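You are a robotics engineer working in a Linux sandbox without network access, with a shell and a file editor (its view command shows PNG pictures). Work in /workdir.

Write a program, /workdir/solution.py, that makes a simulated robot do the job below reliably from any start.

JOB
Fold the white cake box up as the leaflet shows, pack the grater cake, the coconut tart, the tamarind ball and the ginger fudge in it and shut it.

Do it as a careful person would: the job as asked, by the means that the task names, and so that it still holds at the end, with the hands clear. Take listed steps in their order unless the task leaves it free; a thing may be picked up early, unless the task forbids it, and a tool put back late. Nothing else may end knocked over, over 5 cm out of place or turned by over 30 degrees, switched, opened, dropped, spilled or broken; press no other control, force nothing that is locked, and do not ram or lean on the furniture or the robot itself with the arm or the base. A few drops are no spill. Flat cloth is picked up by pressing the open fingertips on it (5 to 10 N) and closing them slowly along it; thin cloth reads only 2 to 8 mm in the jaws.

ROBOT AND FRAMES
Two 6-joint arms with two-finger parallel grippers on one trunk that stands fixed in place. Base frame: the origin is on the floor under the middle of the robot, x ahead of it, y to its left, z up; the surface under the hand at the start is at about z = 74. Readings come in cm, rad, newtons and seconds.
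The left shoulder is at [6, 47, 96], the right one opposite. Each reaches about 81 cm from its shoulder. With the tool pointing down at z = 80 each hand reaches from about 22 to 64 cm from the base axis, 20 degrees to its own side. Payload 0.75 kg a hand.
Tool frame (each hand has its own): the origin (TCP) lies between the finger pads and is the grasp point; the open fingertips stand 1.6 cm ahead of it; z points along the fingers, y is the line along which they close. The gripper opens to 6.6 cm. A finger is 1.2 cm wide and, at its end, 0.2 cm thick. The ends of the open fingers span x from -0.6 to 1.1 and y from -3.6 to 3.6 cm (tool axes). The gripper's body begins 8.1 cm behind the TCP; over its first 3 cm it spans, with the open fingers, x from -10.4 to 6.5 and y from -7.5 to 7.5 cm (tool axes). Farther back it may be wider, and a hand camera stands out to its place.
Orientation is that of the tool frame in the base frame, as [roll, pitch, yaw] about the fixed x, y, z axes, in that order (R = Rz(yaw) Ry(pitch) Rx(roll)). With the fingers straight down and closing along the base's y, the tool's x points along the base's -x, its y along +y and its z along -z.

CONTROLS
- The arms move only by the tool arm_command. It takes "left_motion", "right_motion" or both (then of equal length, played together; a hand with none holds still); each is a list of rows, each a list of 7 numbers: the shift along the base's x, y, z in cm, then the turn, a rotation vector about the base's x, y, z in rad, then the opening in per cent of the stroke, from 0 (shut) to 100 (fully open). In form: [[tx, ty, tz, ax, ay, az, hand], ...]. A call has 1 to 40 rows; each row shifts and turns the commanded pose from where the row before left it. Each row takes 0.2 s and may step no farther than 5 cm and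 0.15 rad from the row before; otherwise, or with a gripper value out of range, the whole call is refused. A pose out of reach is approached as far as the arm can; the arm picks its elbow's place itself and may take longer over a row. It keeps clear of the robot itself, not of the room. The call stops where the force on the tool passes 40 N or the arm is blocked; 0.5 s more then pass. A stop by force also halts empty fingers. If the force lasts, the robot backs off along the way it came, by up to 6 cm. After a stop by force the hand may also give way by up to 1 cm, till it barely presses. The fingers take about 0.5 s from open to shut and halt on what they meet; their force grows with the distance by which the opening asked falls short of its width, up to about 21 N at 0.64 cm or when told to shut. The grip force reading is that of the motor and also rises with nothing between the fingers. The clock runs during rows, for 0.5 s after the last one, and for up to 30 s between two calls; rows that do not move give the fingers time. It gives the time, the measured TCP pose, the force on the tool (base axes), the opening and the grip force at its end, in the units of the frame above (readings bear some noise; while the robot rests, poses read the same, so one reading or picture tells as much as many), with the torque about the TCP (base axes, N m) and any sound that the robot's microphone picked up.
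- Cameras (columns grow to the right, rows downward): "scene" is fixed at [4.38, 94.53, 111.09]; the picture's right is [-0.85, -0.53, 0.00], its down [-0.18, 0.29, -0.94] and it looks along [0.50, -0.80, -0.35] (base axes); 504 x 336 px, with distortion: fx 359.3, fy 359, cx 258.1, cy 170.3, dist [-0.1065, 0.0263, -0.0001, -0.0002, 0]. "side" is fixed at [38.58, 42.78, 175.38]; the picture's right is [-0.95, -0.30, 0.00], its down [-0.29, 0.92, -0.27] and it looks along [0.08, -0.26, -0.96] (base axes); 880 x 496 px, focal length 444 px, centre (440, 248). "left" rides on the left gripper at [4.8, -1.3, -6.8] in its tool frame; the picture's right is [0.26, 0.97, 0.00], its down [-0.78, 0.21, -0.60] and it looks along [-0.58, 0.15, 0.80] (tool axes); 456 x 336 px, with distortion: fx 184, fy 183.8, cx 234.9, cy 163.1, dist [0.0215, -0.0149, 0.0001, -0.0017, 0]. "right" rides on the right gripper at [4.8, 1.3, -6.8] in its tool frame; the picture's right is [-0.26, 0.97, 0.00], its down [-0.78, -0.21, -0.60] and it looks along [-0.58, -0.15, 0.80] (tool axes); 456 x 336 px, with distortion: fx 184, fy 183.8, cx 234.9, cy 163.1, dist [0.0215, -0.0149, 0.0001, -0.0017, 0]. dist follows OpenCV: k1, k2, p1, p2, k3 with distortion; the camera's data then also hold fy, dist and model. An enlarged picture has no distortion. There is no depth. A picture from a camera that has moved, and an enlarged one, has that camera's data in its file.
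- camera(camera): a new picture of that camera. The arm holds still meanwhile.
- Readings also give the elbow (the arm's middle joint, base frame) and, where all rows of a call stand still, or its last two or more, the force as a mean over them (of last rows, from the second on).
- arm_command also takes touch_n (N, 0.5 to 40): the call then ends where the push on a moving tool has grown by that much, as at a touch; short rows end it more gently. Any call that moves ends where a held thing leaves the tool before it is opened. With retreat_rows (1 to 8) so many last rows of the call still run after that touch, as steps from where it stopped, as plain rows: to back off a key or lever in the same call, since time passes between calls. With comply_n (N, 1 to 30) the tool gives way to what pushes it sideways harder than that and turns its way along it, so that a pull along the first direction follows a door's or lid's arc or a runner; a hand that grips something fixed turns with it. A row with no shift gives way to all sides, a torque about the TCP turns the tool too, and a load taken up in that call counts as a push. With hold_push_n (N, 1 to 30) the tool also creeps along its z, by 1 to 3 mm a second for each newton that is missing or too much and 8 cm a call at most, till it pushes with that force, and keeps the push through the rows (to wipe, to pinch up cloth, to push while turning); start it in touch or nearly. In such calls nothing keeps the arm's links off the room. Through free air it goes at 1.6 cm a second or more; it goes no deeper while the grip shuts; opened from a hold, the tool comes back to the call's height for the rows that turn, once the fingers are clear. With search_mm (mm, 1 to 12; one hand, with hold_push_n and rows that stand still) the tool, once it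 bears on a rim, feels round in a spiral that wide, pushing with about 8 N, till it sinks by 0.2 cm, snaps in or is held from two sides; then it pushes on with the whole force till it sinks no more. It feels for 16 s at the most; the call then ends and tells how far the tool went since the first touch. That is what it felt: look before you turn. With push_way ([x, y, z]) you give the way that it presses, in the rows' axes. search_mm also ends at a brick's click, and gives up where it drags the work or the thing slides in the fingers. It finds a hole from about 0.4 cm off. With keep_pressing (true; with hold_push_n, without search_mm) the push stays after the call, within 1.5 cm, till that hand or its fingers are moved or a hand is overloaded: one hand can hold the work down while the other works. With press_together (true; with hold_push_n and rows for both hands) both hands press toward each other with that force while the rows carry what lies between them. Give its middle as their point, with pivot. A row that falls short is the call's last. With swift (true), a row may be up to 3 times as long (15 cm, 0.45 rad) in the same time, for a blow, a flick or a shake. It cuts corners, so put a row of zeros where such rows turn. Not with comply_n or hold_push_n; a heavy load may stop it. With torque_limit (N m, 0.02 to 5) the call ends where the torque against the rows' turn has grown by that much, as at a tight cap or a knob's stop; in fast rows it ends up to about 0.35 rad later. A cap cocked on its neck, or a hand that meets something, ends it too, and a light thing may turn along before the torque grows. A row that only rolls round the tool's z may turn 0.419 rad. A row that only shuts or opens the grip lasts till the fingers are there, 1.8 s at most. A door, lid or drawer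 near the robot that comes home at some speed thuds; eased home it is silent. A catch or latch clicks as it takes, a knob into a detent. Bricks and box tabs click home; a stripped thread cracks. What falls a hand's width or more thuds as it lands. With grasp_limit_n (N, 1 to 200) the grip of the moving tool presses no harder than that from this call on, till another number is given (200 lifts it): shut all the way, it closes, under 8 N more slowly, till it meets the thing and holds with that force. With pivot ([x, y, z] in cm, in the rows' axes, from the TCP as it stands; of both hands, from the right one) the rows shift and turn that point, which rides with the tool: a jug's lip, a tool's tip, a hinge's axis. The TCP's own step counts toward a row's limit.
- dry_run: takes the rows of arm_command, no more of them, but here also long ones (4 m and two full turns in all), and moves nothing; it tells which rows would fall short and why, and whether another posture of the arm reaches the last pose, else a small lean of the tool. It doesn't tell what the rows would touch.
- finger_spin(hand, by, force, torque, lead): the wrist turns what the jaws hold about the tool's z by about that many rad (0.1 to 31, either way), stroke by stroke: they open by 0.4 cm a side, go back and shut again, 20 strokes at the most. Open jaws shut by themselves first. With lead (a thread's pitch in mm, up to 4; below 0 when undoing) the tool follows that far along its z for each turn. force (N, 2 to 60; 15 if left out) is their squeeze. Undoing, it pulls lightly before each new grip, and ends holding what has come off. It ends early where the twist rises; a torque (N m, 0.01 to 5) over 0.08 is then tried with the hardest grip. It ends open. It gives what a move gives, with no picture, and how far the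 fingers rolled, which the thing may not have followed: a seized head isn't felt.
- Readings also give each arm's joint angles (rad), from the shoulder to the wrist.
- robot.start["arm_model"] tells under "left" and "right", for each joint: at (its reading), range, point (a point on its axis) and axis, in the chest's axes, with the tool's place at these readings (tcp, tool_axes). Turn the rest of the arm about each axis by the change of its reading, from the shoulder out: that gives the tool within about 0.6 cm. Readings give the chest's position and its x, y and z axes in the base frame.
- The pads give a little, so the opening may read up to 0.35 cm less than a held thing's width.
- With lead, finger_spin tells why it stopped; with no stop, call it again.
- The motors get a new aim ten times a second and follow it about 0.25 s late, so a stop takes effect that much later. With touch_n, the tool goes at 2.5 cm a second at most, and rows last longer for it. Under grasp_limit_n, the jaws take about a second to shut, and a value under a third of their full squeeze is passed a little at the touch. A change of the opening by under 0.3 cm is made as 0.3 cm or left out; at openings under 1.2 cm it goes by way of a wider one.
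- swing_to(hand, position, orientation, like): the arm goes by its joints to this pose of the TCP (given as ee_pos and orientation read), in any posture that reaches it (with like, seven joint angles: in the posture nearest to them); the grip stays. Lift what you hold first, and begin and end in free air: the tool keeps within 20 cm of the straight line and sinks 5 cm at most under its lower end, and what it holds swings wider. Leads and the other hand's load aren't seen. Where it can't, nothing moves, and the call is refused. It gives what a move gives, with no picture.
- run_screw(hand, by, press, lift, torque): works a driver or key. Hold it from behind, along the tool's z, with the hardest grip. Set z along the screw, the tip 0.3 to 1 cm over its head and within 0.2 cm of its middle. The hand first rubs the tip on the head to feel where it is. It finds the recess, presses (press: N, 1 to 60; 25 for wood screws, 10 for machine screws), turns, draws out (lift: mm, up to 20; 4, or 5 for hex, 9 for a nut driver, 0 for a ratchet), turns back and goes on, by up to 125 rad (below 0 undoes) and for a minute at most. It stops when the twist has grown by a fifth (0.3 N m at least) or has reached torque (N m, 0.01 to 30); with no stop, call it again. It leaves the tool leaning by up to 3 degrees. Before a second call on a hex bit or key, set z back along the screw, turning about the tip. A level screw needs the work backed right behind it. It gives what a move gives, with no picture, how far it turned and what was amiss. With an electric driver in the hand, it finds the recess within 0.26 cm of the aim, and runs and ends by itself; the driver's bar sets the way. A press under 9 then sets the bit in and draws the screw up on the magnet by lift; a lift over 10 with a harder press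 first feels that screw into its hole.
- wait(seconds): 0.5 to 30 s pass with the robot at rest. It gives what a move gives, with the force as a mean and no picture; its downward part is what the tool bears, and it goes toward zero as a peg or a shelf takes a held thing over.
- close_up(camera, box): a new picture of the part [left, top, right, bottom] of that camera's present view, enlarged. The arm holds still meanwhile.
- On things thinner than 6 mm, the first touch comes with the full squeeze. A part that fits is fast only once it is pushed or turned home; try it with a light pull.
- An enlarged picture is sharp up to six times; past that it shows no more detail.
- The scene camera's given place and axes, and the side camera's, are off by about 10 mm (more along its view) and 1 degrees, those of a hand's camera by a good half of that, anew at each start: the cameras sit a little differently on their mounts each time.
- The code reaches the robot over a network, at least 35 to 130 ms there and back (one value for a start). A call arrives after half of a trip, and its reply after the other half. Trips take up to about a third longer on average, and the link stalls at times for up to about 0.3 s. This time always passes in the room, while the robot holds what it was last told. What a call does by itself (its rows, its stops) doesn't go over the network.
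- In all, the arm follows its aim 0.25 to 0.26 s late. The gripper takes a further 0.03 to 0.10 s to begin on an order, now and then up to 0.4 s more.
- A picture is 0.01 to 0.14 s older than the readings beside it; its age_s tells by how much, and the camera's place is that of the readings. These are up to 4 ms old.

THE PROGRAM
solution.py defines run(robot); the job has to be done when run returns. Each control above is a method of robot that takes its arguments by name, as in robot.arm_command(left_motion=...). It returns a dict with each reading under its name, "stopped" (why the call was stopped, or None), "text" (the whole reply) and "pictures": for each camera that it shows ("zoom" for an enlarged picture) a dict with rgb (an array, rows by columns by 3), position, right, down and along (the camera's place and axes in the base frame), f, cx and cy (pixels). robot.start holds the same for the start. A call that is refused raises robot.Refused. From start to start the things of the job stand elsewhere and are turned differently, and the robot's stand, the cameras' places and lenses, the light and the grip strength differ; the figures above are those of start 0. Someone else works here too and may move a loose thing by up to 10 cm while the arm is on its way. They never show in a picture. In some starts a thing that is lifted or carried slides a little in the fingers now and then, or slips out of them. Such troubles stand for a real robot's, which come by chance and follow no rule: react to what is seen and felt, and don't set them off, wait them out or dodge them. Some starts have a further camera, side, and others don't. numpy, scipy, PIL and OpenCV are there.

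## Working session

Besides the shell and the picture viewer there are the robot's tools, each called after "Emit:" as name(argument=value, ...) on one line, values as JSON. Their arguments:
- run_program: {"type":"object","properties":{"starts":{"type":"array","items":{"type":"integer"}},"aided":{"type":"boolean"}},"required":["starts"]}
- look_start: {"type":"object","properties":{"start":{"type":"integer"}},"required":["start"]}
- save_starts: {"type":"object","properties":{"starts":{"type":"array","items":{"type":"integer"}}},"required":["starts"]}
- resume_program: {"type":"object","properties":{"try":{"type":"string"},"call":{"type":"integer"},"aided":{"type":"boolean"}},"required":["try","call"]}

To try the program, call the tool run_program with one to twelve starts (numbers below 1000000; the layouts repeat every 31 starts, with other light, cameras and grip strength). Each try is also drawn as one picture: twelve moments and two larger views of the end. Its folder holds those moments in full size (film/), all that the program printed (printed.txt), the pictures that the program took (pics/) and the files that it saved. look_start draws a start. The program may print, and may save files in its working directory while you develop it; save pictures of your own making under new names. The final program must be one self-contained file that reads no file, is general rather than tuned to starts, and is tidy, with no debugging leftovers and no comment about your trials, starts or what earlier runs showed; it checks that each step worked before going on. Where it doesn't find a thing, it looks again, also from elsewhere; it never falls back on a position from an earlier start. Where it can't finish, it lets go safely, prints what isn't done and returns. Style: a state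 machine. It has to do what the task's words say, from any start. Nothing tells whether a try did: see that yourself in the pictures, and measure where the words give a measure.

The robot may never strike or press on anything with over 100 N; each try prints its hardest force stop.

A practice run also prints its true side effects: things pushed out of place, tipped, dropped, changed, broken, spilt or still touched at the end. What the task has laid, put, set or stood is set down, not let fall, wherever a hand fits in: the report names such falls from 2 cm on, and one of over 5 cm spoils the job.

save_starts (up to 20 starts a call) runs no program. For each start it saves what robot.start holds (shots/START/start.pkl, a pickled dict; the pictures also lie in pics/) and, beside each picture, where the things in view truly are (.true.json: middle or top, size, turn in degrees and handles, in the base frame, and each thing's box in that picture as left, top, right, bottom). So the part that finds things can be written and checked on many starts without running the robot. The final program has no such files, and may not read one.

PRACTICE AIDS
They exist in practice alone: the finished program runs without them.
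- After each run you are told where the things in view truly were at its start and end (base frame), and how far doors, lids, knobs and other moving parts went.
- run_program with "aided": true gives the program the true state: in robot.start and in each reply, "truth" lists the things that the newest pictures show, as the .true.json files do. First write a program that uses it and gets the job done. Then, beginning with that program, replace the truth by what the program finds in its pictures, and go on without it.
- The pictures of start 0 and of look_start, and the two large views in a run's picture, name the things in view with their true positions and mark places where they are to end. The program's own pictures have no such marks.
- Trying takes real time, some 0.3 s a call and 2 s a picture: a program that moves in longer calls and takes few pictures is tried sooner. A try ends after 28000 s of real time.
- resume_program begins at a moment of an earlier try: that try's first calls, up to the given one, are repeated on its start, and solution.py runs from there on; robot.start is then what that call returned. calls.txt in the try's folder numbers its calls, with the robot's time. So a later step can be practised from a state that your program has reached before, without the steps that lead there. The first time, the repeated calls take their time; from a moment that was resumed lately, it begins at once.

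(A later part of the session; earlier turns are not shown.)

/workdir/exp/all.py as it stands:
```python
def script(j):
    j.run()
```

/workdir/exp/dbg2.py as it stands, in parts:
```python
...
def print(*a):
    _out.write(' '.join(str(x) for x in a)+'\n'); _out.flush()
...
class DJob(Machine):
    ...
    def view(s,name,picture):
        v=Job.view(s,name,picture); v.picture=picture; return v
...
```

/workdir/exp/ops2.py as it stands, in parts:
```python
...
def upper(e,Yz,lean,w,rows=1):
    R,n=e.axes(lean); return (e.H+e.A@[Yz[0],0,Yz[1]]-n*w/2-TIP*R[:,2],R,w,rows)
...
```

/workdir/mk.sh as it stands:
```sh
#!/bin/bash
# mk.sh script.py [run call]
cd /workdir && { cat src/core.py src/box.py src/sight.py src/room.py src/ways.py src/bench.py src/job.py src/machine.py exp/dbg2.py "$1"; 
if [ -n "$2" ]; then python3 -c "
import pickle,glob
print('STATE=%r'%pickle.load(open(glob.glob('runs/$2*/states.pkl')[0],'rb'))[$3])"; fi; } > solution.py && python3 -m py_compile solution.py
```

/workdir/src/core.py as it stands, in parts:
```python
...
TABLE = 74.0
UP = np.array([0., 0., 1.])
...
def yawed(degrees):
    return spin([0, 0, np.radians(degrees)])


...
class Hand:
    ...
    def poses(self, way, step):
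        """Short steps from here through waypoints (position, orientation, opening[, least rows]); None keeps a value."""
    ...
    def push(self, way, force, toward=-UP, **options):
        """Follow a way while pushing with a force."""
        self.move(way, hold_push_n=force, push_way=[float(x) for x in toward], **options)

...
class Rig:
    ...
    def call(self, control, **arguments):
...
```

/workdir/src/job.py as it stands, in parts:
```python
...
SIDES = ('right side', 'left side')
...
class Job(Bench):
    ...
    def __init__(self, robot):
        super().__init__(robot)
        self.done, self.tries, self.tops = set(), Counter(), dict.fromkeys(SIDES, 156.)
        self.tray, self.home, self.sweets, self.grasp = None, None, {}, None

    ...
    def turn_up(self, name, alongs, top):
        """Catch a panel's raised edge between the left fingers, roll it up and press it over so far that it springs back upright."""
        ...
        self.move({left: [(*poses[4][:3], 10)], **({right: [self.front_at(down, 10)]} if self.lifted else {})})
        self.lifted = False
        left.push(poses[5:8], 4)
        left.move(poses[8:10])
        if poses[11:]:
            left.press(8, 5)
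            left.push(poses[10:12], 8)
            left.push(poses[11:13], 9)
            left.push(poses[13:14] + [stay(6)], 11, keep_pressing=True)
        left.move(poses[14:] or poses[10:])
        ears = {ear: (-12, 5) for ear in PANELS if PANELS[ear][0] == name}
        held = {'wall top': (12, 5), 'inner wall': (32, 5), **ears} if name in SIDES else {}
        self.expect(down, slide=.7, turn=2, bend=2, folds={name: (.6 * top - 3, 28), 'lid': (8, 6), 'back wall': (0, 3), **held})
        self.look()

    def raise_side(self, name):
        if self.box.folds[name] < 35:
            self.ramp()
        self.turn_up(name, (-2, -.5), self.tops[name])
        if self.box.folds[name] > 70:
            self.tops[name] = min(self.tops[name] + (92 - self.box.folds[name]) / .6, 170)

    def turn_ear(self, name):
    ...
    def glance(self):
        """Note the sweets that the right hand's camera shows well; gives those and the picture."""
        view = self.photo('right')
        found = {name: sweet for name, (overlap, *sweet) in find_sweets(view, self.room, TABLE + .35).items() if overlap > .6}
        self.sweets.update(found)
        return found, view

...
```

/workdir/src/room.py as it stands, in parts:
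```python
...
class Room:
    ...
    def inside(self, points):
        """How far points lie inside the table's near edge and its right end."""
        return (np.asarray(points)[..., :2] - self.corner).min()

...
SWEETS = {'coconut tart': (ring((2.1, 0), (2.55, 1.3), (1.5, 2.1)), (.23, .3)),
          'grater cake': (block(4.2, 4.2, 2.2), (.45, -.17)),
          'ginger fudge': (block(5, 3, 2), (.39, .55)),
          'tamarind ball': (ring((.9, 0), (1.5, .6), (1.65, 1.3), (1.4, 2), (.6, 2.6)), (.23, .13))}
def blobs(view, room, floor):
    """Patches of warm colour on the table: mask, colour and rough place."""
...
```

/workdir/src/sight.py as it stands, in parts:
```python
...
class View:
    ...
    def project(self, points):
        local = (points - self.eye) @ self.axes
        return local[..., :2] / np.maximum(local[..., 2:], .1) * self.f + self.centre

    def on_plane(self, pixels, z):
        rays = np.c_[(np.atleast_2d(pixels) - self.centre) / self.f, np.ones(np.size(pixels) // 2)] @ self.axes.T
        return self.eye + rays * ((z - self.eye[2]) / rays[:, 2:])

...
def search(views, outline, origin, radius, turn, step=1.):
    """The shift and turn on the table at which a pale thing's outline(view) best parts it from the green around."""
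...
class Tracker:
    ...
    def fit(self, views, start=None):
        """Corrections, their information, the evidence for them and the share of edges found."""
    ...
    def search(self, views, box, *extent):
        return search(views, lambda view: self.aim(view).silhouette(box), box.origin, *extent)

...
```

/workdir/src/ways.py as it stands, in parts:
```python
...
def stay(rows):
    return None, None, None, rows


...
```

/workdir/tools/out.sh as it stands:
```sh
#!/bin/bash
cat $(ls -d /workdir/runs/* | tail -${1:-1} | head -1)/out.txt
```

```bash
cd /workdir && tools/out.sh | cut -c1-190
```

```text
0 find_blank t0
0 learn_left t0
   4 0.98 0.2s (40.8 19.4 16) d[-0.2 -0.4  0. ] -1
16 survey t28
      see 19 cake [0.2 0.3] 3 tart [0.3 0.2] 0 ball [0.3 0.3] 0 fudge [0.4 0.3] 1
      tray [ 49.5 -10.8] 19 true ([50.2, -10.8], -73.0)
21 place_blank t35
   26 0.98 0.2s (40.6 19.5 16) d[-0.4 -0.3  0. ] -1
      l [7, 0, 1] m0.33
   34 0.97 0.2s (42.7 22.2 9) d[-0.4 -0.2 -0.1] -0
34 learn_right t46
46 lift_lid t74
   52 0.98 0.3s (42.6 22.2 9) d[-0.5 -0.2 -0.1] -0
      r [54, 35, 1] m0.24
   60 0.97 0.3s (42.9 22.6 9) d[-0.5 -0.3 -0.1] 0
      l [0, 1] m0.61
   78 0.97 0.6s (42.8 22.3 9) d[-0.5 -0.2 -0.1] -0 lid=16/17
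78 take_front t111
   82 0.97 0.2s (42.8 22.2 9) d[-0.5 -0.3 -0.1] -0
      l [0, 0, 1] m0.54
   88 0.96 0.2s (42.8 22.3 9) d[-0.5 -0.3 -0.1] -0 lid=7/8
   93 0.96 0.3s (42.9 22.4 9) d[-0.4 -0.2 -0.1] 0
      r [0, 0] m0.22
   103 0.96 1.2s (43.2 21.4 9) d[-0.5 -0.2 -0. ] -0 fwall=8/6 top=15/15 inner=21/24
103 raise_side right side t133
   108 0.97 0.3s (43.2 22.2 9) d[-0.5 -0.2 -0.1] 0 top=6/10 inner=20/17 lid=16/16
   113 0.95 0.2s (43.2 22.2 9) d[-0.5 -0.3 -0. ] 0
      l [0, 10, 10, 1] m0.16
   129 0.87 1.7s (42.1 21.3 13) d[-0.4 -0.3 -0. ] -0 fwall=3/0 inner=32/36 lid=10/? Rside=79/79
129 raise_side right side t170
   134 0.87 0.3s (42.1 21.4 13) d[-0.4 -0.2 -0. ] -0
      l [-2, 0, 0, 1] m0.33
   150 0.93 1.9s (41.5 21.4 15) d[-0.4 -0.4 -0. ] -0 Rside=87/87 Rfear=-11/-11 Rbear=-11/-11
150 raise_side left side t200
   155 0.96 0.3s (42.2 22.5 12) d[-0.4 -0.3 -0.1] -0 inner=23/23 lid=16/? Rside=82/81
   160 0.96 0.3s (42.2 22.5 12) d[-0.4 -0.4 -0.1] -0
      l [-2, 0, 0, 0] m0.17
   176 0.94 1.7s (43.2 21.4 8) d[-0.5 -0.3  0.1] -0 inner=32/35 lid=12/? Lside=83/84 Lfear=-10/-11 Lbear=-10/-11
176 raise_side left side t236
   181 0.94 0.2s (43.2 21.4 8) d[-0.5 -0.3 -0.1] -0
      l [0, -10, -10, 1] m0.21
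   197 0.94 1.6s (43.9 21.2 6) d[-0.4 -0.3 -0. ] 0 Rside=73/73
197 turn_ear left back ear t271
   202 0.94 0.2s (43.9 21.2 6) d[-0.4 -0.3 -0. ] 0
      l [0, 0, 0] m0.46
   213 0.93 1.5s (43.8 21.2 7) d[-0.4 -0.3 -0. ] -0 Lbear=87/88
213 turn_ear right back ear t294
   218 0.91 0.3s (43.8 21.2 7) d[-0.4 -0.3 -0. ] -0
      l [0, 0, 1] m0.41
   230 0.92 1.5s (43.6 21.3 7) d[-0.4 -0.3 -0.1] -1 Rside=80/81 Rbear=90/89
230 soften_back t320
   235 0.88 0.3s (43.6 21.3 7) d[-0.4 -0.3 -0.1] -1
      l [-83, 20, 0] m0.45
  ! 239 right an: row 14 (row 14: the arm is stretched; short by 0.7 cm and 0.0 rad)
   245 0.87 1.0s (43.5 21.1 6) d[-0.4 -0.3 -0.3] -1 fwall=10/7 inner=28/26 bwall=7/8
245 release_front t339
   250 0.91 0.7s (43.4 21.6 6) d[-0.4 -0.3  0. ] 0 fwall=7/1 top=-0/? inner=-1/?
250 carry t345
   255 0.93 0.4s (43.4 21.6 6) d[-0.4 -0.3  0.1] 0
      l [3, 0, 0] m0.46
   263 0.92 0.4s (38.9 20.0 -12) d[-0.5 -0.2  0. ] -1
263 turn_front_ear right front ear t365
   269 0.92 0.6s (39.0 20.0 -12) d[-0.4 -0.2  0. ] -1 inner=2/8
      r [79, 32, 0] m0.23
   278 0.89 0.3s (39.2 20.4 -12) d[-0.5 -0.3 -0.1] 0 bwall=13/?
      l [15, 0, 1] m0.25
   290 0.88 1.9s (39.2 20.8 -11) d[-0.4 -0.2 -0.1] 0 inner=1/8 Rside=86/87 Rfear=91/88
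292 turn_front_ear left front ear t412
   298 0.89 0.6s (39.0 20.4 -11) d[-0.4 -0.3 -0.1] -1 inner=1/8
      r [74, 38, 0] m0.26
   307 0.86 0.3s (39.2 20.9 -10) d[-0.4 -0.2 -0.1] 0 inner=1/8
      l [0, 0, 0] m0.23
   319 0.87 2.0s (39.3 21.2 -10) d[-0.4 -0.3 -0.1] -0 inner=1/8 Lfear=91/88
321 lift_front t452
   326 0.87 0.2s (39.2 20.9 -11) d[-0.4 -0.3 -0.1] 0 top=9/? inner=2/?
      l [-32, 10, 1] m0.33
   334 0.85 0.3s (39.4 20.8 -11) d[-0.4 -0.2  0. ] 0 top=9/3 inner=1/8
      r [0, 0] m0.15
   345 0.86 1.6s (39.3 20.9 -11) d[-0.5 -0.2  0. ] -0 fwall=50/46 inner=2/?
345 roll_front t486
   350 0.86 0.9s (39.3 20.8 -11) d[-0.5 -0.3  0. ] -0 inner=1/9
      l [0, 0] m0.27
   358 0.87 1.5s (39.8 22.7 -11) d[-0.4 -0.2  0. ] 0 fwall=79/74 top=60/70 inner=35/27
  ! 364 heard: click, click
   368 0.87 0.7s (39.6 22.9 -11) d[-0.4 -0.3  0. ] -0 fwall=88/90 top=84/80 inner=101/99 Lside=89/90
368 seat_front t526
   372 0.89 0.2s (39.6 22.9 -11) d[-0.4 -0.3  0.1] -0
      l [-101, 0, 0] m0.65
377 carry t543
   382 0.90 0.2s (39.7 22.8 -11) d[-0.4 -0.2  0.1] -0 top=90/86 inner=90/93
      l [3, 0, 0] m0.49
   391 0.92 0.2s (37.2 10.6 -14) d[-0.5 -0.1  0. ] -0
391 raise_wing right lid wing t561
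   397 0.87 0.3s (37.2 10.6 -14) d[-0.5 -0.1  0.1] -0
      r [61, 28, 1] m0.28
   406 0.88 0.3s (37.6 11.1 -14) d[-0.4 -0.2  0. ] -0
      l [24, 30, 30, 0] m0.15
   422 0.87 1.8s (37.3 11.4 -11) d[-0.4 -0.2  0. ] -0 bwall=2/? lid=4/4 Rwing=87/92
422 raise_wing right lid wing t608
   427 0.91 0.3s (37.4 11.4 -11) d[-0.4 -0.2  0. ] -0
      l [24, -20, -20, 1] m0.40
   443 0.90 1.8s (37.3 11.5 -10) d[-0.4 -0.2  0. ] 0 Rwing=94/99
443 carry t643
   448 0.87 0.2s (37.0 11.0 -10) d[-0.4 -0.1  0.1] -0 Rwing=94/?
      l [3, 0, 0] m0.38
   456 0.92 0.3s (37.4 10.3 -18) d[-0.4 -0.1  0.1] -0
456 raise_wing left lid wing t661
   462 0.86 0.3s (37.4 10.3 -18) d[-0.4 -0.1  0.1] -0
      r [61, 28, 1] m0.29
   471 0.89 0.3s (37.7 10.8 -18) d[-0.5 -0.2  0. ] -0
      l [24, 10, 10, 0] m0.31
   487 0.88 1.7s (38.1 11.0 -20) d[-0.5 -0.1  0. ] 0 Lwing=95/93
487 raise_flap lid flap t701
   492 0.89 0.3s (38.1 11.0 -20) d[-0.5 -0.2  0. ] 0
      l [0, 0, 0, 1] m0.56
   504 0.86 2.1s (38.3 11.1 -21) d[-0.4 -0.1  0.1] 0 flap=58/58
504 raise_back t722
   509 0.76 0.8s (38.3 11.1 -21) d[-0.4 -0.1  0. ] 0 lid=9/?
      l [0, 0] m0.34
   517 0.83 1.4s (38.2 11.2 -21) d[-0.5 -0.   0.1] 0 bwall=88/89 lid=32/30
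   523 0.84 1.4s (37.8 10.4 -21) d[-0.5 -0.1  0.1] -0 bwall=35/? lid=12/?
523 carry t748
   529 0.90 0.2s (37.8 10.3 -21) d[-0.5 -0.2  0.1] -0
      l [3, -10, 0] m0.25
   539 0.88 0.3s (35.1 8.4 -15) d[-0.4 -0.1  0. ] -1
539 pack grater cake t776
      see 542 cake [-0.1  0.1] -1 tart [-0.4 -0.1] 0 fudge [-0.4  0. ] 1 ball [-0.2  0.1] 0
      r [50, 0, 26, 1] m0.19
   552 0.85 0.3s (35.1 8.4 -15) d[-0.4 -0.1  0.1] -1
556 pack ginger fudge t802
      see 559 fudge [-0.5 -0.1] 1
      r [50, 0, 26, 1] m0.22
   569 0.88 0.3s (35.1 8.4 -15) d[-0.4 -0.1  0.1] -1
573 pack coconut tart t827
      see 576 tart [-0.5  0.1] 0 ball [-0.4  0.3] 0
      r [50, 0, 10, 1] m0.27
   586 0.87 0.3s (35.1 8.5 -15) d[-0.4 -0.   0.1] -1
590 pack tamarind ball t852
      see 593 ball [-0.5 -0. ] 0
      r [50, 0, 21, 1] m0.27
   603 0.85 0.3s (35.1 8.4 -15) d[-0.4 -0.1  0.1] -1
607 check_packing t875
      see 610 ball [-0.5  0.5] 0 cake [-0.5  0.7] 2
      see 613 ball [-0.5  0.4] 0 cake [-0.4  0.6] 2
      see 616 ball [-0.6  0.4] 0 cake [-0.5  0.6] 2
   620 0.90 0.3s (35.1 8.4 -15) d[-0.4 -0.1  0.1] -1
620 seek ginger fudge t884
      see 623
      see 626 ball [-0.5  0.6] 0 cake [-0.5  0.7] 2
      see 629
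      see 632
      see 635 ball [-0.8  0.2] 0 tart [-0.5 -0.8] 0 cake [-0.8  0.4] 2
      see 638
638 seek ginger fudge t906
      see 641 fudge [33.7 84.1] 4
641 pack ginger fudge t910
pack ginger fudge: no way for the right arm
   647 0.89 0.2s (35.1 8.4 -15) d[-0.4 -0.1  0.1] -1 Rwing=99/99
647 pack ginger fudge t917
pack ginger fudge: no way for the right arm
   655 0.89 0.2s (35.1 8.4 -15) d[-0.4 -0.1  0.1] -1
655 pack ginger fudge t925
pack ginger fudge: no way for the right arm
   662 0.90 0.5s (35.1 8.4 -15) d[-0.4 -0.1  0.1] -1
662 pack ginger fudge t932
pack ginger fudge: no way for the right arm
   669 0.91 0.5s (35.1 8.4 -15) d[-0.4 -0.1  0.1] -1
669 pack ginger fudge t939
pack ginger fudge: no way for the right arm
   676 0.90 0.5s (35.1 8.4 -15) d[-0.4 -0.1  0.1] -1 Rwing=107/99
676 pack ginger fudge t946
Gave up at pack: the sweets are not all packed, the lid is not shut.
END 680
```

```bash
cd /workdir && ls runs/166_start0/pics | sed -n '1,400p' | grep -E '^6(0[7-9]|1|2[0-6])' | grep png | tr '\n' ' '; cat tools/pk.py | head -20; sed -n 45,107p src/room.py
```

```text
import sys,glob,cv2,numpy as np,os
run=sorted(glob.glob('/workdir/runs/*'))[-1] if sys.argv[1]=='last' else glob.glob('/workdir/runs/%s_*'%sys.argv[1])[0]
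pat=sys.argv[2]; cols=int(sys.argv[3]); w=int(sys.argv[4]); fs=sorted(glob.glob(run+'/pics/*%s*.png'%pat))
fs=eval('fs[%s]'%sys.argv[5]) if len(sys.argv)>5 else fs
ims=[]
for f in fs:
    i=cv2.imread(f); i=cv2.resize(i,(w,int(w*.75)),interpolation=cv2.INTER_AREA); cv2.putText(i,os.path.basename(f)[:-4],(3,14),0,.45,(0,0,255),1); ims.append(i)
ims+=[ims[0]*0]*(-len(ims)%cols)
cv2.imwrite('/workdir/view/a.png',np.vstack([np.hstack(ims[i:i+cols]) for i in range(0,len(ims),cols)]))
    def leaflet_at(self, y):
        """The x of the leaflet's foot."""
        return self.foot[0] - (y - self.foot[1]) * self.facing[1, 0] / self.facing[0, 0]

    def off_leaflet(self, points):
        if self.foot is None:
            return np.inf
        x, y, z = ((points - self.foot) @ self.facing).T
        return np.maximum.reduce([z * .5 - x * .866, np.abs(y) - 21, z - 26.2]).min()

    def clearance(self, points):
        stand = np.maximum(points[:, 0] - 19, points[:, 2] - 86).min()
        return min((points[:, 2].min() - TABLE) / 3, stand / 8, self.off_leaflet(points) / 8)


def find_tray(views, near, yaw, radius, turn):
    corners = np.array([[-.5, -.5, 1], [.5, -.5, 1], [.5, .5, 1], [-.5, .5, 1]]) * TRAY
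    return find_sheet(views, np.r_[near[:2], TABLE], yaw, corners, radius, turn)


def ring(*levels):
    angles = np.linspace(0, 2 * np.pi, 16, endpoint=False)
    return np.array([[r * np.cos(a), r * np.sin(a), z] for r, z in levels for a in angles])


def block(x, y, z):
    return np.array([[a * x / 2, b * y / 2, c * z] for a in (-1, 1) for b in (-1, 1) for c in (0, 1)])


# name: (corners of its solid, log of red over green and of green over blue)
SWEETS = {'coconut tart': (ring((2.1, 0), (2.55, 1.3), (1.5, 2.1)), (.23, .3)),
          'grater cake': (block(4.2, 4.2, 2.2), (.45, -.17)),
          'ginger fudge': (block(5, 3, 2), (.39, .55)),
          'tamarind ball': (ring((.9, 0), (1.5, .6), (1.65, 1.3), (1.4, 2), (.6, 2.6)), (.23, .13))}


def blobs(view, room, floor):
    """Patches of warm colour on the table: mask, colour and rough place."""
    warmth = view.colour[..., :2] - view.colour[..., 1:]
    warm = np.uint8((warmth[..., 0] > .1) & (view.colour[..., 0] > -2.1))
    warm = cv2.morphologyEx(cv2.morphologyEx(warm, cv2.MORPH_CLOSE, np.ones((2, 2))), cv2.MORPH_OPEN, np.ones((4, 4)))
    count, parts, _, middles = cv2.connectedComponentsWithStats(warm)
    places = view.on_plane(middles, floor + 1.1) - 1.1 * UP
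    return [(parts == k, np.median(warmth[parts == k], axis=0), places[k]) for k in range(1, count) if room.inside(places[k]) > 0]


def find_sweets(view, room, floor):
    """The sweets in a picture, standing at the height of a floor: name -> (overlap with its solid, place, yaw)."""
    found = {}
    for mask, colour, place in blobs(view, room, floor):
        name = min(SWEETS, key=lambda name: np.linalg.norm(colour - SWEETS[name][1]))
        middle, solid = np.argwhere(mask).mean(0)[::-1], SWEETS[name][0]
        for yaw in range(0, 180, 4 if len(solid) == 8 else 180):
            for _ in range(3):
                hull = cv2.convexHull(np.float32(view.project(solid @ yawed(yaw).T + place)))
                m = cv2.moments(hull)
                seen, drawn = view.on_plane([middle, np.array([m['m10'], m['m01']]) / (m['m00'] + 1e-9)], floor + 1.1)
                place = place + seen - drawn
            drawn = cv2.fillConvexPoly(np.zeros(mask.shape, np.uint8), np.int32(hull * 8), 1, shift=3) > 0
            overlap = (drawn & mask).sum() / (drawn | mask).sum()
            if overlap > found.get(name, (.45,))[0]:
                found[name] = overlap, place, yaw
    return found
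```

```bash
cd /workdir && ls runs/166_start0/pics | grep right.png | tail -22 | tr '\n' ' '; python3 tools/pk.py last right 4 400 -19:-11
```

```text
567_right.png 574_right.png 590_right.png 593_right.png 604_right.png 611_right.png 621_right.png 629_right.png 639_right.png 646_right.png 656_right.png 664_right.png 667_right.png 670_right.png 674_right.png 677_right.png 680_right.png 683_right.png 686_right.png 689_right.png 692_right.png 695_right.png 
```

View /workdir/view/a.png

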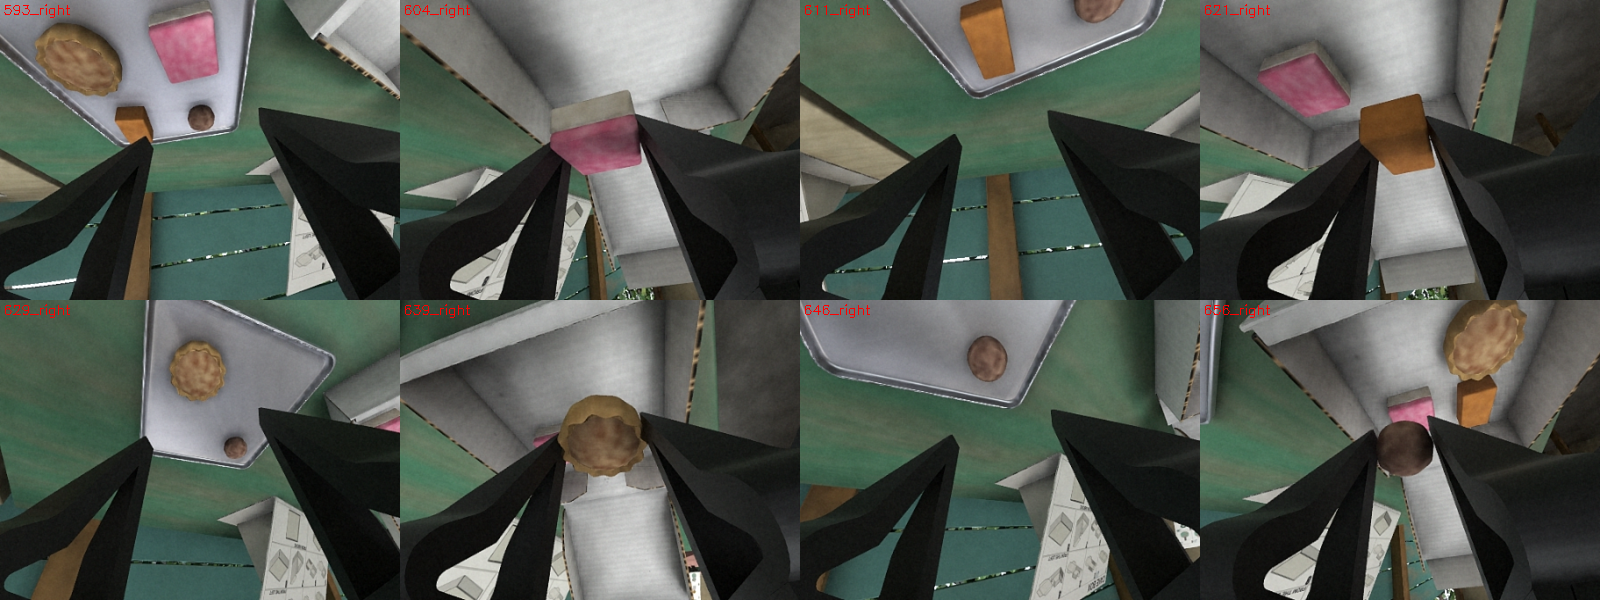

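```bash
cd /workdir && python3 tools/pk.py last right 3 400 -11:-8
```

```text
(no output)
```

View /workdir/view/a.png

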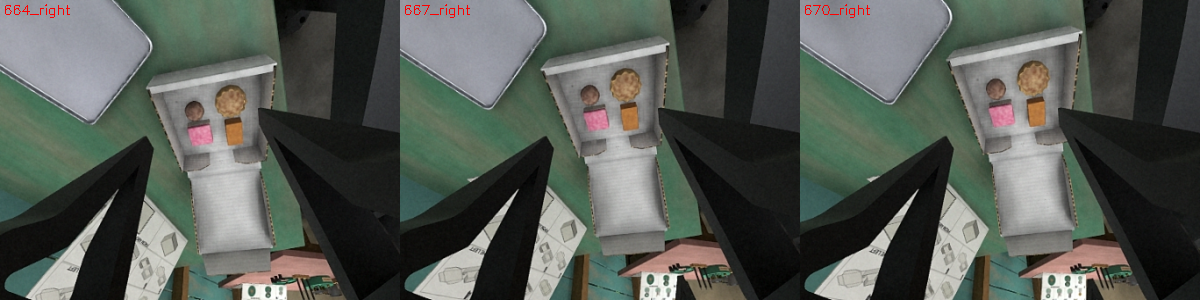

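```bash
cd /workdir && python3 - <<'E'
s=open('src/room.py').read()
i=s.index('def blobs(view')
s=s[:i]+'''def halves(mask, warmth):
    """A patch cut in two by place and colour, for where two sweets touch in a picture."""
    pixels = np.argwhere(mask)
    features = np.c_[pixels / np.sqrt(len(pixels)), 3 * cv2.blur(warmth, (3, 3))[mask]]
    features -= features.mean(0)
    side = features @ np.linalg.svd(features, full_matrices=False)[2][0] > 0
    for _ in range(6):
        a, b = features[side].mean(0), features[~side].mean(0)
        side = (features - (a + b) / 2) @ (a - b) > 0
    part = np.zeros_like(mask)
    part[mask] = side
    return part, mask & ~part


def match_sweet(view, mask, warmth, floor):
    """Which sweet a patch is, by its colour: (overlap with that solid, name, place, yaw)."""
    colour, middle = np.median(warmth[mask], axis=0), np.argwhere(mask).mean(0)[::-1]
    name = min(SWEETS, key=lambda name: np.linalg.norm(colour - SWEETS[name][1]))
    solid, place, fits = SWEETS[name][0], view.on_plane([middle], floor + 1.1)[0] - 1.1 * UP, []
    for yaw in range(0, 180, 4 if len(solid) == 8 else 180):
        for _ in range(3):
            hull = cv2.convexHull(np.float32(view.project(solid @ yawed(yaw).T + place)))
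            m = cv2.moments(hull)
            seen, drawn = view.on_plane([middle, np.array([m['m10'], m['m01']]) / (m['m00'] + 1e-9)], floor + 1.1)
            place = place + seen - drawn
        drawn = cv2.fillConvexPoly(np.zeros(mask.shape, np.uint8), np.int32(hull * 8), 1, shift=3) > 0
        fits.append(((drawn & mask).sum() / (drawn | mask).sum(), name, place, yaw))
    return max(fits, key=lambda fit: fit[0])


def find_sweets(view, room, floor):
    """The sweets that a picture shows well, standing at the height of a floor: name -> (place, yaw)."""
    warmth = view.colour[..., :2] - view.colour[..., 1:]
    warm = np.uint8((warmth[..., 0] > .1) & (view.colour[..., 0] > -2.1))
    warm = cv2.morphologyEx(cv2.morphologyEx(warm, cv2.MORPH_CLOSE, np.ones((2, 2))), cv2.MORPH_OPEN, np.ones((4, 4)))
    count, parts, _, middles = cv2.connectedComponentsWithStats(warm)
    fits = []
    for k, place in enumerate(view.on_plane(middles, floor + 1.1)):
        if k and room.inside(place) > 0 and np.linalg.norm(place - view.position) < 48:
            whole = [match_sweet(view, parts == k, warmth, floor)]
            split = [match_sweet(view, half, warmth, floor) for half in halves(parts == k, warmth)] if whole[0][0] < .75 else whole
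            fits += split if min(fit[0] for fit in split) > whole[0][0] else whole
    return {name: (place, yaw) for overlap, name, place, yaw in sorted(fits, key=lambda fit: fit[0]) if overlap > .6}
'''
open('src/room.py','w').write(s)
s=open('src/job.py').read()
s=s.replace("found = {name: sweet for name, (overlap, *sweet) in find_sweets(view, self.room, TABLE + .35).items() if overlap > .6}","found = find_sweets(view, self.room, TABLE + .35)")
open('src/job.py','w').write(s)
E
sed -n 1,75p src/sight.py
```

```text
# ---------------------------------------------------------------- sight

NAMES = list(PANELS)
PIVOT = np.array([40., 15., TABLE])


def sides_of(outline):
    """Corners, side vectors and outward normals of a convex outline."""
    a = np.array(outline, float)
    d = np.roll(a, -1, 0) - a
    n = np.c_[d[:, 1], -d[:, 0]] / np.linalg.norm(d, axis=1)[:, None]
    return a, d, n * np.sign(((a - a.mean(0)) * n).sum(1))[:, None]


class Outline:
    """Points along the panels' borders, each with its panel and the panel joined to it there (-1 at a cut edge)."""

    def __init__(self, step=.9):
        self.lines = np.zeros((len(NAMES), 8, 3))
        self.lines[..., 2] = -9
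        points, normals, panels = [], [], []
        for k, name in enumerate(NAMES):
            a, d, n = sides_of(PANELS[name][3])
            self.lines[k, :len(a)] = np.c_[n, -(a * n).sum(1)]
            for corner, side, normal in zip(a, d, n):
                count = int(np.linalg.norm(side) / step)
                points += [corner + side * (i + .5) / count for i in range(count)]
                normals += [normal] * count
                panels += [k] * count
        self.points, self.normals, self.panel = np.array(points), np.array(normals), np.array(panels)
        beyond = np.c_[self.points + .08 * self.normals, np.ones(len(points))]
        inside = np.einsum('pij,nj->npi', self.lines, beyond).max(2) < 0
        parent = np.array([NAMES.index(PANELS[n][0] or n) for n in NAMES])
        inside &= (parent == self.panel[:, None]) | (np.arange(len(NAMES)) == parent[self.panel][:, None])
        self.joined = np.where(inside.any(1), inside.argmax(1), -1)

    def seen(self, box, eye):
        """The edges that show from a point: places, directions out of their face, panels, and if a cut rim shows."""
        R, t = map(np.array, zip(*(box.placement(name) for name in NAMES)))
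        local = np.einsum('pji,pj->pi', R, eye - t)
        upper, k = local[:, 2] > CARD / 2, self.panel
        flat = np.c_[self.points, CARD * upper[k]]
        points = np.einsum('nij,nj->ni', R[k], flat) + t[k]
        ray = local[k] - flat
        cut = self.joined < 0
        keep = (cut | (upper[self.joined] != upper[k])) & (np.abs(ray[:, 2]) > .1 * np.linalg.norm(ray, axis=1))
        there = np.einsum('pji,npj->npi', R, points[:, None] - t)
        part = (CARD / 2 - there[..., 2]) / (local[:, 2] - there[..., 2] + 1e-9)
        hit = there + part[..., None] * (local - there)
        hit[..., 2] = 1
        hidden = (np.einsum('pij,npj->npi', self.lines, hit).max(2) < .05) & (part > 0) & (part < 1)
        others = np.arange(len(NAMES))
        keep &= ~(hidden & (others != k[:, None]) & (others != self.joined[:, None])).any(1)
        out = np.einsum('nij,nj->ni', R[k][..., :2], self.normals)
        along = np.cross(R[k][..., 2], out)
        rim = cut & ((ray[:, :2] * self.normals).sum(1) > 0)
        return points[keep], out[keep], along[keep], k[keep], rim[keep]


OUTLINE = Outline()


class View:
    """A picture without distortion, its maps of light, greenness and card, and its camera."""

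    def __init__(self, name, picture, joints=None, loaded=False):
        self.name, self.joints, rgb = name, joints, np.asarray(picture['rgb'], np.uint8)
        self.slack = (.05, .0005) if joints is None else (.4, .02) if loaded else (.1, .004)
        self.size = np.array(rgb.shape[1::-1])
        self.f, self.centre = np.array([picture['f'], picture.get('fy', picture['f'])]), np.array([picture['cx'], picture['cy']])
        self.given = np.array([picture[k] for k in ('right', 'down', 'along')]).T, np.array(picture['position'], float)
        self.axes, self.eye = self.given
        if 'dist' in picture:
```

```bash
cd /workdir && sed -i 's/place - view.position/place - view.eye/' src/room.py && cat > tools/rep.py <<'E'
import sys,glob,re,os
n=sys.argv[1] if len(sys.argv)>1 else '1'
runs=sorted(glob.glob('/workdir/runs/*'))
runs=runs[-int(n):] if len(n)<3 else [r for a in sys.argv[1:] for r in runs if os.path.basename(r).startswith(a)]
ab={'find_blank':'','learn_left':'','learn_right':'','survey':'sv','place_blank':'pl','lift_lid':'lid','take_front':'tf','raise_side':'S','turn_ear':'E','soften_back':'soft','release_front':'','carry':'c','turn_front_ear':'FE','lift_front':'lf','roll_front':'roll','seat_front':'seat','raise_wing':'W','raise_flap':'flap','raise_back':'back','pack':'p','check_packing':'chk','move_tray':'tray'}
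for r in runs:
    o=[]; L=open(r+'/out.txt').read().split('\n'); last={}
    for i,l in enumerate(L):
        m=re.match(r'(\d+) (\w+) ?(.*?) ?t\d+$',l)
        if m:
            s=ab.get(m[2],m[2]); a=m[3]
            key={'S':a[:1].upper()+'side','E':a[:1].upper()+'bear','FE':a[:1].upper()+'fear','W':a[:1].upper()+'wing','flap':'flap','roll':'fwall','lf':'fwall','lid':'lid','shut':'lid'}.get(s)
            v=''
            for k in L[i+1:]:
                if re.match(r'\d+ \w+ .*t\d+$|END',k): break
                g=key and re.search(r' %s=(\S+)'%key,k)
                if g: v='='+g[1]
            if s: o.append((m[1]+':' if key or s=='chk' else '')+s+(a[:1] if s in('S','E','FE','W') else '')+v)
        elif l and not l.startswith(' ') and not l.startswith('END'): o.append('['+l[:110]+']')
        elif 'thud' in l: o.append('THUD')
    print(os.path.basename(r),' '.join(o))
E
./mk.sh exp/all.py 166 607 && python3 tools/rep.py 1
```

```text
166_start0 sv pl 46:lid=16/17 tf 103:Sr=79/79 129:Sr=87/87 150:Sl=83/84 176:Sl 197:El=87/88 213:Er=90/89 soft c 263:FEr=91/88 292:FEl=91/88 321:lf=50/46 345:roll=88/90 seat c 391:Wr=87/92 422:Wr=94/99 c 456:Wl=95/93 487:flap=58/58 back c p p p p 607:chk seek seek p [pack ginger fudge: no way for the right arm] p [pack ginger fudge: no way for the right arm] p [pack ginger fudge: no way for the right arm] p [pack ginger fudge: no way for the right arm] p [pack ginger fudge: no way for the right arm] p [Gave up at pack: the sweets are not all packed, the lid is not shut.]
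```

Emit:
resume_program(try="166_start0", call=607, aided=true)

```text
start 0: the program ran to its end; ended at 966 s after 64 calls; force stops 0; side effects: none; picture: runs/167_start0/film.png
truly, at the start (base frame, cm): white cake box middle [41.0, 19.8, 74.1], turned 17.0 degrees; grater cake middle [45.0, -8.2, 75.5], turned -69.0 degrees; white cake box inside top [41.0, 19.9, 74.3], turned 17.0 degrees; coconut tart middle [47.3, -15.9, 75.4], turned -73.0 degrees; tamarind ball middle [53.0, -5.7, 75.7], turned -73.0 degrees; ginger fudge middle [55.4, -13.4, 75.4], turned 7.0 degrees; white cake box left side middle [30.9, 16.7, 74.1], turned to 0.0 degrees (shut 90.0, open 0.0); white cake box left front ear middle [34.1, 5.9, 74.1], turned to -0.0 degrees (shut 90.0, open 0.0); white cake box front wall middle [44.2, 9.1, 74.1], turned to -0.0 degrees (shut 90.0, open 0.0); white cake box wall top middle [45.0, 6.4, 74.1], turned to -0.0 degrees (shut 90.0, open 0.0); white cake box left back ear middle [27.7, 27.3, 74.1], turned to 0.0 degrees (shut 90.0, open 0.0); cooling tray middle [50.2, -10.8, 74.6], turned -73.0 degrees; white cake box inner wall middle [45.8, 3.8, 74.1], turned to 0.0 degrees (shut 90.0, open 0.0); white cake box back wall middle [37.9, 30.4, 74.1], turned to -0.0 degrees (shut 90.0, open 0.0); white cake box right side middle [51.2, 22.8, 74.1], turned to 0.0 degrees (shut 90.0, open 0.0); white cake box right front ear middle [54.4, 12.0, 74.1], turned to -0.0 degrees (shut 90.0, open 0.0)
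truly, at the end (base frame, cm): white cake box middle [36.5, 12.3, 74.1], turned -12.0 degrees; grater cake middle [40.1, 13.5, 75.4], turned -12.0 degrees; white cake box inside top [36.5, 12.4, 74.3], turned -12.0 degrees; coconut tart middle [33.1, 9.5, 75.3], turned -44.0 degrees; tamarind ball middle [39.2, 8.5, 75.6], turned -46.0 degrees; ginger fudge middle [34.1, 15.9, 75.3], turned 79.0 degrees; white cake box left back ear middle [32.9, 21.5, 76.6], turned to 89.5 degrees (shut 90.0, open 0.0); cooling tray middle [50.2, -10.8, 74.6], turned -73.0 degrees; white cake box back wall middle [38.2, 20.8, 76.6], turned to 87.6 degrees (shut 90.0, open 0.0); white cake box wall top middle [34.8, 4.1, 79.1], turned to 85.8 degrees (shut 90.0, open 0.0); white cake box right front ear middle [39.9, 3.0, 76.6], turned to 89.6 degrees (shut 90.0, open 0.0); white cake box right back ear middle [43.5, 19.3, 76.6], turned to 89.4 degrees (shut 90.0, open 0.0); white cake box front wall middle [34.7, 3.8, 76.6], turned to 89.4 degrees (shut 90.0, open 0.0); white cake box inner wall middle [34.8, 4.5, 76.7], turned to 93.3 degrees (shut 90.0, open 0.0); white cake box lid flap middle [34.9, 4.9, 76.4], turned to 85.0 degrees (shut 90.0, open 0.0); white cake box lid middle [36.6, 12.9, 78.7], turned to 94.7 degrees (shut 90.0, open 0.0)
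truly, parts that move: white cake box left side turns from 90 (shut) to 0 (open) degrees: 0 at the start, 0 to 149 on the way, 89.6 at the end; white cake box left front ear turns from 90 (shut) to 0 (open) degrees: -0 at the start, -29.3 to 157.5 on the way, 89.6 at the end; white cake box front wall turns from 90 (shut) to 0 (open) degrees: -0 at the start, -3.8 to 90.6 on the way, 89.4 at the end; white cake box wall top turns from 90 (shut) to 0 (open) degrees: -0 at the start, -3.6 to 97.4 on the way, 85.8 at the end; white cake box left back ear turns from 90 (shut) to 0 (open) degrees: 0 at the start, -29.6 to 157.1 on the way, 89.5 at the end; white cake box inner wall turns from 90 (shut) to 0 (open) degrees: 0 at the start, -4.6 to 107.3 on the way, 93.3 at the end; white cake box back wall turns from 90 (shut) to 0 (open) degrees: -0 at the start, -2.7 to 90.5 on the way, 87.6 at the end; white cake box right side turns from 90 (shut) to 0 (open) degrees: 0 at the start, 0 to 148.6 on the way, 89.6 at the end
```

```bash
cd /workdir && tools/out.sh | cut -c1-190
```

```text
607 check_packing t875
      see 610 fudge [-0.5 -0. ] 8 cake [-0.5  0.7] 2 ball [-0.5  0.5] 0
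      see 613 cake [-0.5  0.6] 4 ball [-0.5  0.4] 0 tart [-0.7  0.3] 0 fudge [-0.6  0.4] 0
   617 0.90 0.3s (35.1 8.4 -15) d[-0.4 -0.1  0.1] -1 fwall=90/89 top=90/86 inner=90/93 bwall=35/? lid=11/11 flap=60/58 Lside=90/? Lfear=90/90 Lbear=88/? Lwing=95/93 Rside=90/90 Rfear=90/90 R
617 carry t882
   623 0.90 0.3s (35.1 8.4 -15) d[-0.4 -0.1  0.1] -1
      l [3, -10, 0] m0.26
   632 0.84 0.2s (36.0 11.1 -12) d[-0.4 -0.1  0.1] -0
632 shut t901
   638 0.87 0.3s (36.0 11.1 -12) d[-0.4 -0.1  0.1] -0
      r [0, 48, 0] m0.14
   646 0.82 0.3s (36.1 11.4 -12) d[-0.4 -0.2  0.1] 0
      l [0, 0] m0.36
   654 0.81 1.2s (36.1 11.5 -12) d[-0.5 -0.   0.1] -0 bwall=92/90 lid=31/32
   659 0.77 1.4s (36.0 11.3 -12) d[-0.5 -0.3  0.1] -0 lid=62/60
   669 0.94 0.6s (36.0 12.1 -12) d[-0.5 -0.2  0.1] -0 lid=95/95 flap=86/85
The box is folded, packed and shut.
END 671
```

```bash
cd /workdir && python3 - <<'E'
s=open('src/job.py').read()
s=s.replace("self.done, self.tries, self.tops = set(), Counter(), dict.fromkeys(SIDES, 156.)","self.done, self.tries = set(), Counter()")
s=s.replace("""        self.turn_up(name, (-2, -.5), self.tops[name])
        if self.box.folds[name] > 70:
            self.tops[name] = min(self.tops[name] + (92 - self.box.folds[name]) / .6, 170)
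""","""        self.turn_up(name, (-2, -.5), 170)
""")
s=s.replace("""            left.push(poses[13:14] + [stay(6)], 11, keep_pressing=True)
""","""            left.push(poses[13:14] + [stay(6)], 11, keep_pressing=True)
            self.call('wait', seconds=8)
""")
open('src/job.py','w').write(s)
E
./mk.sh exp/all.py
```

```text
(no output)
```

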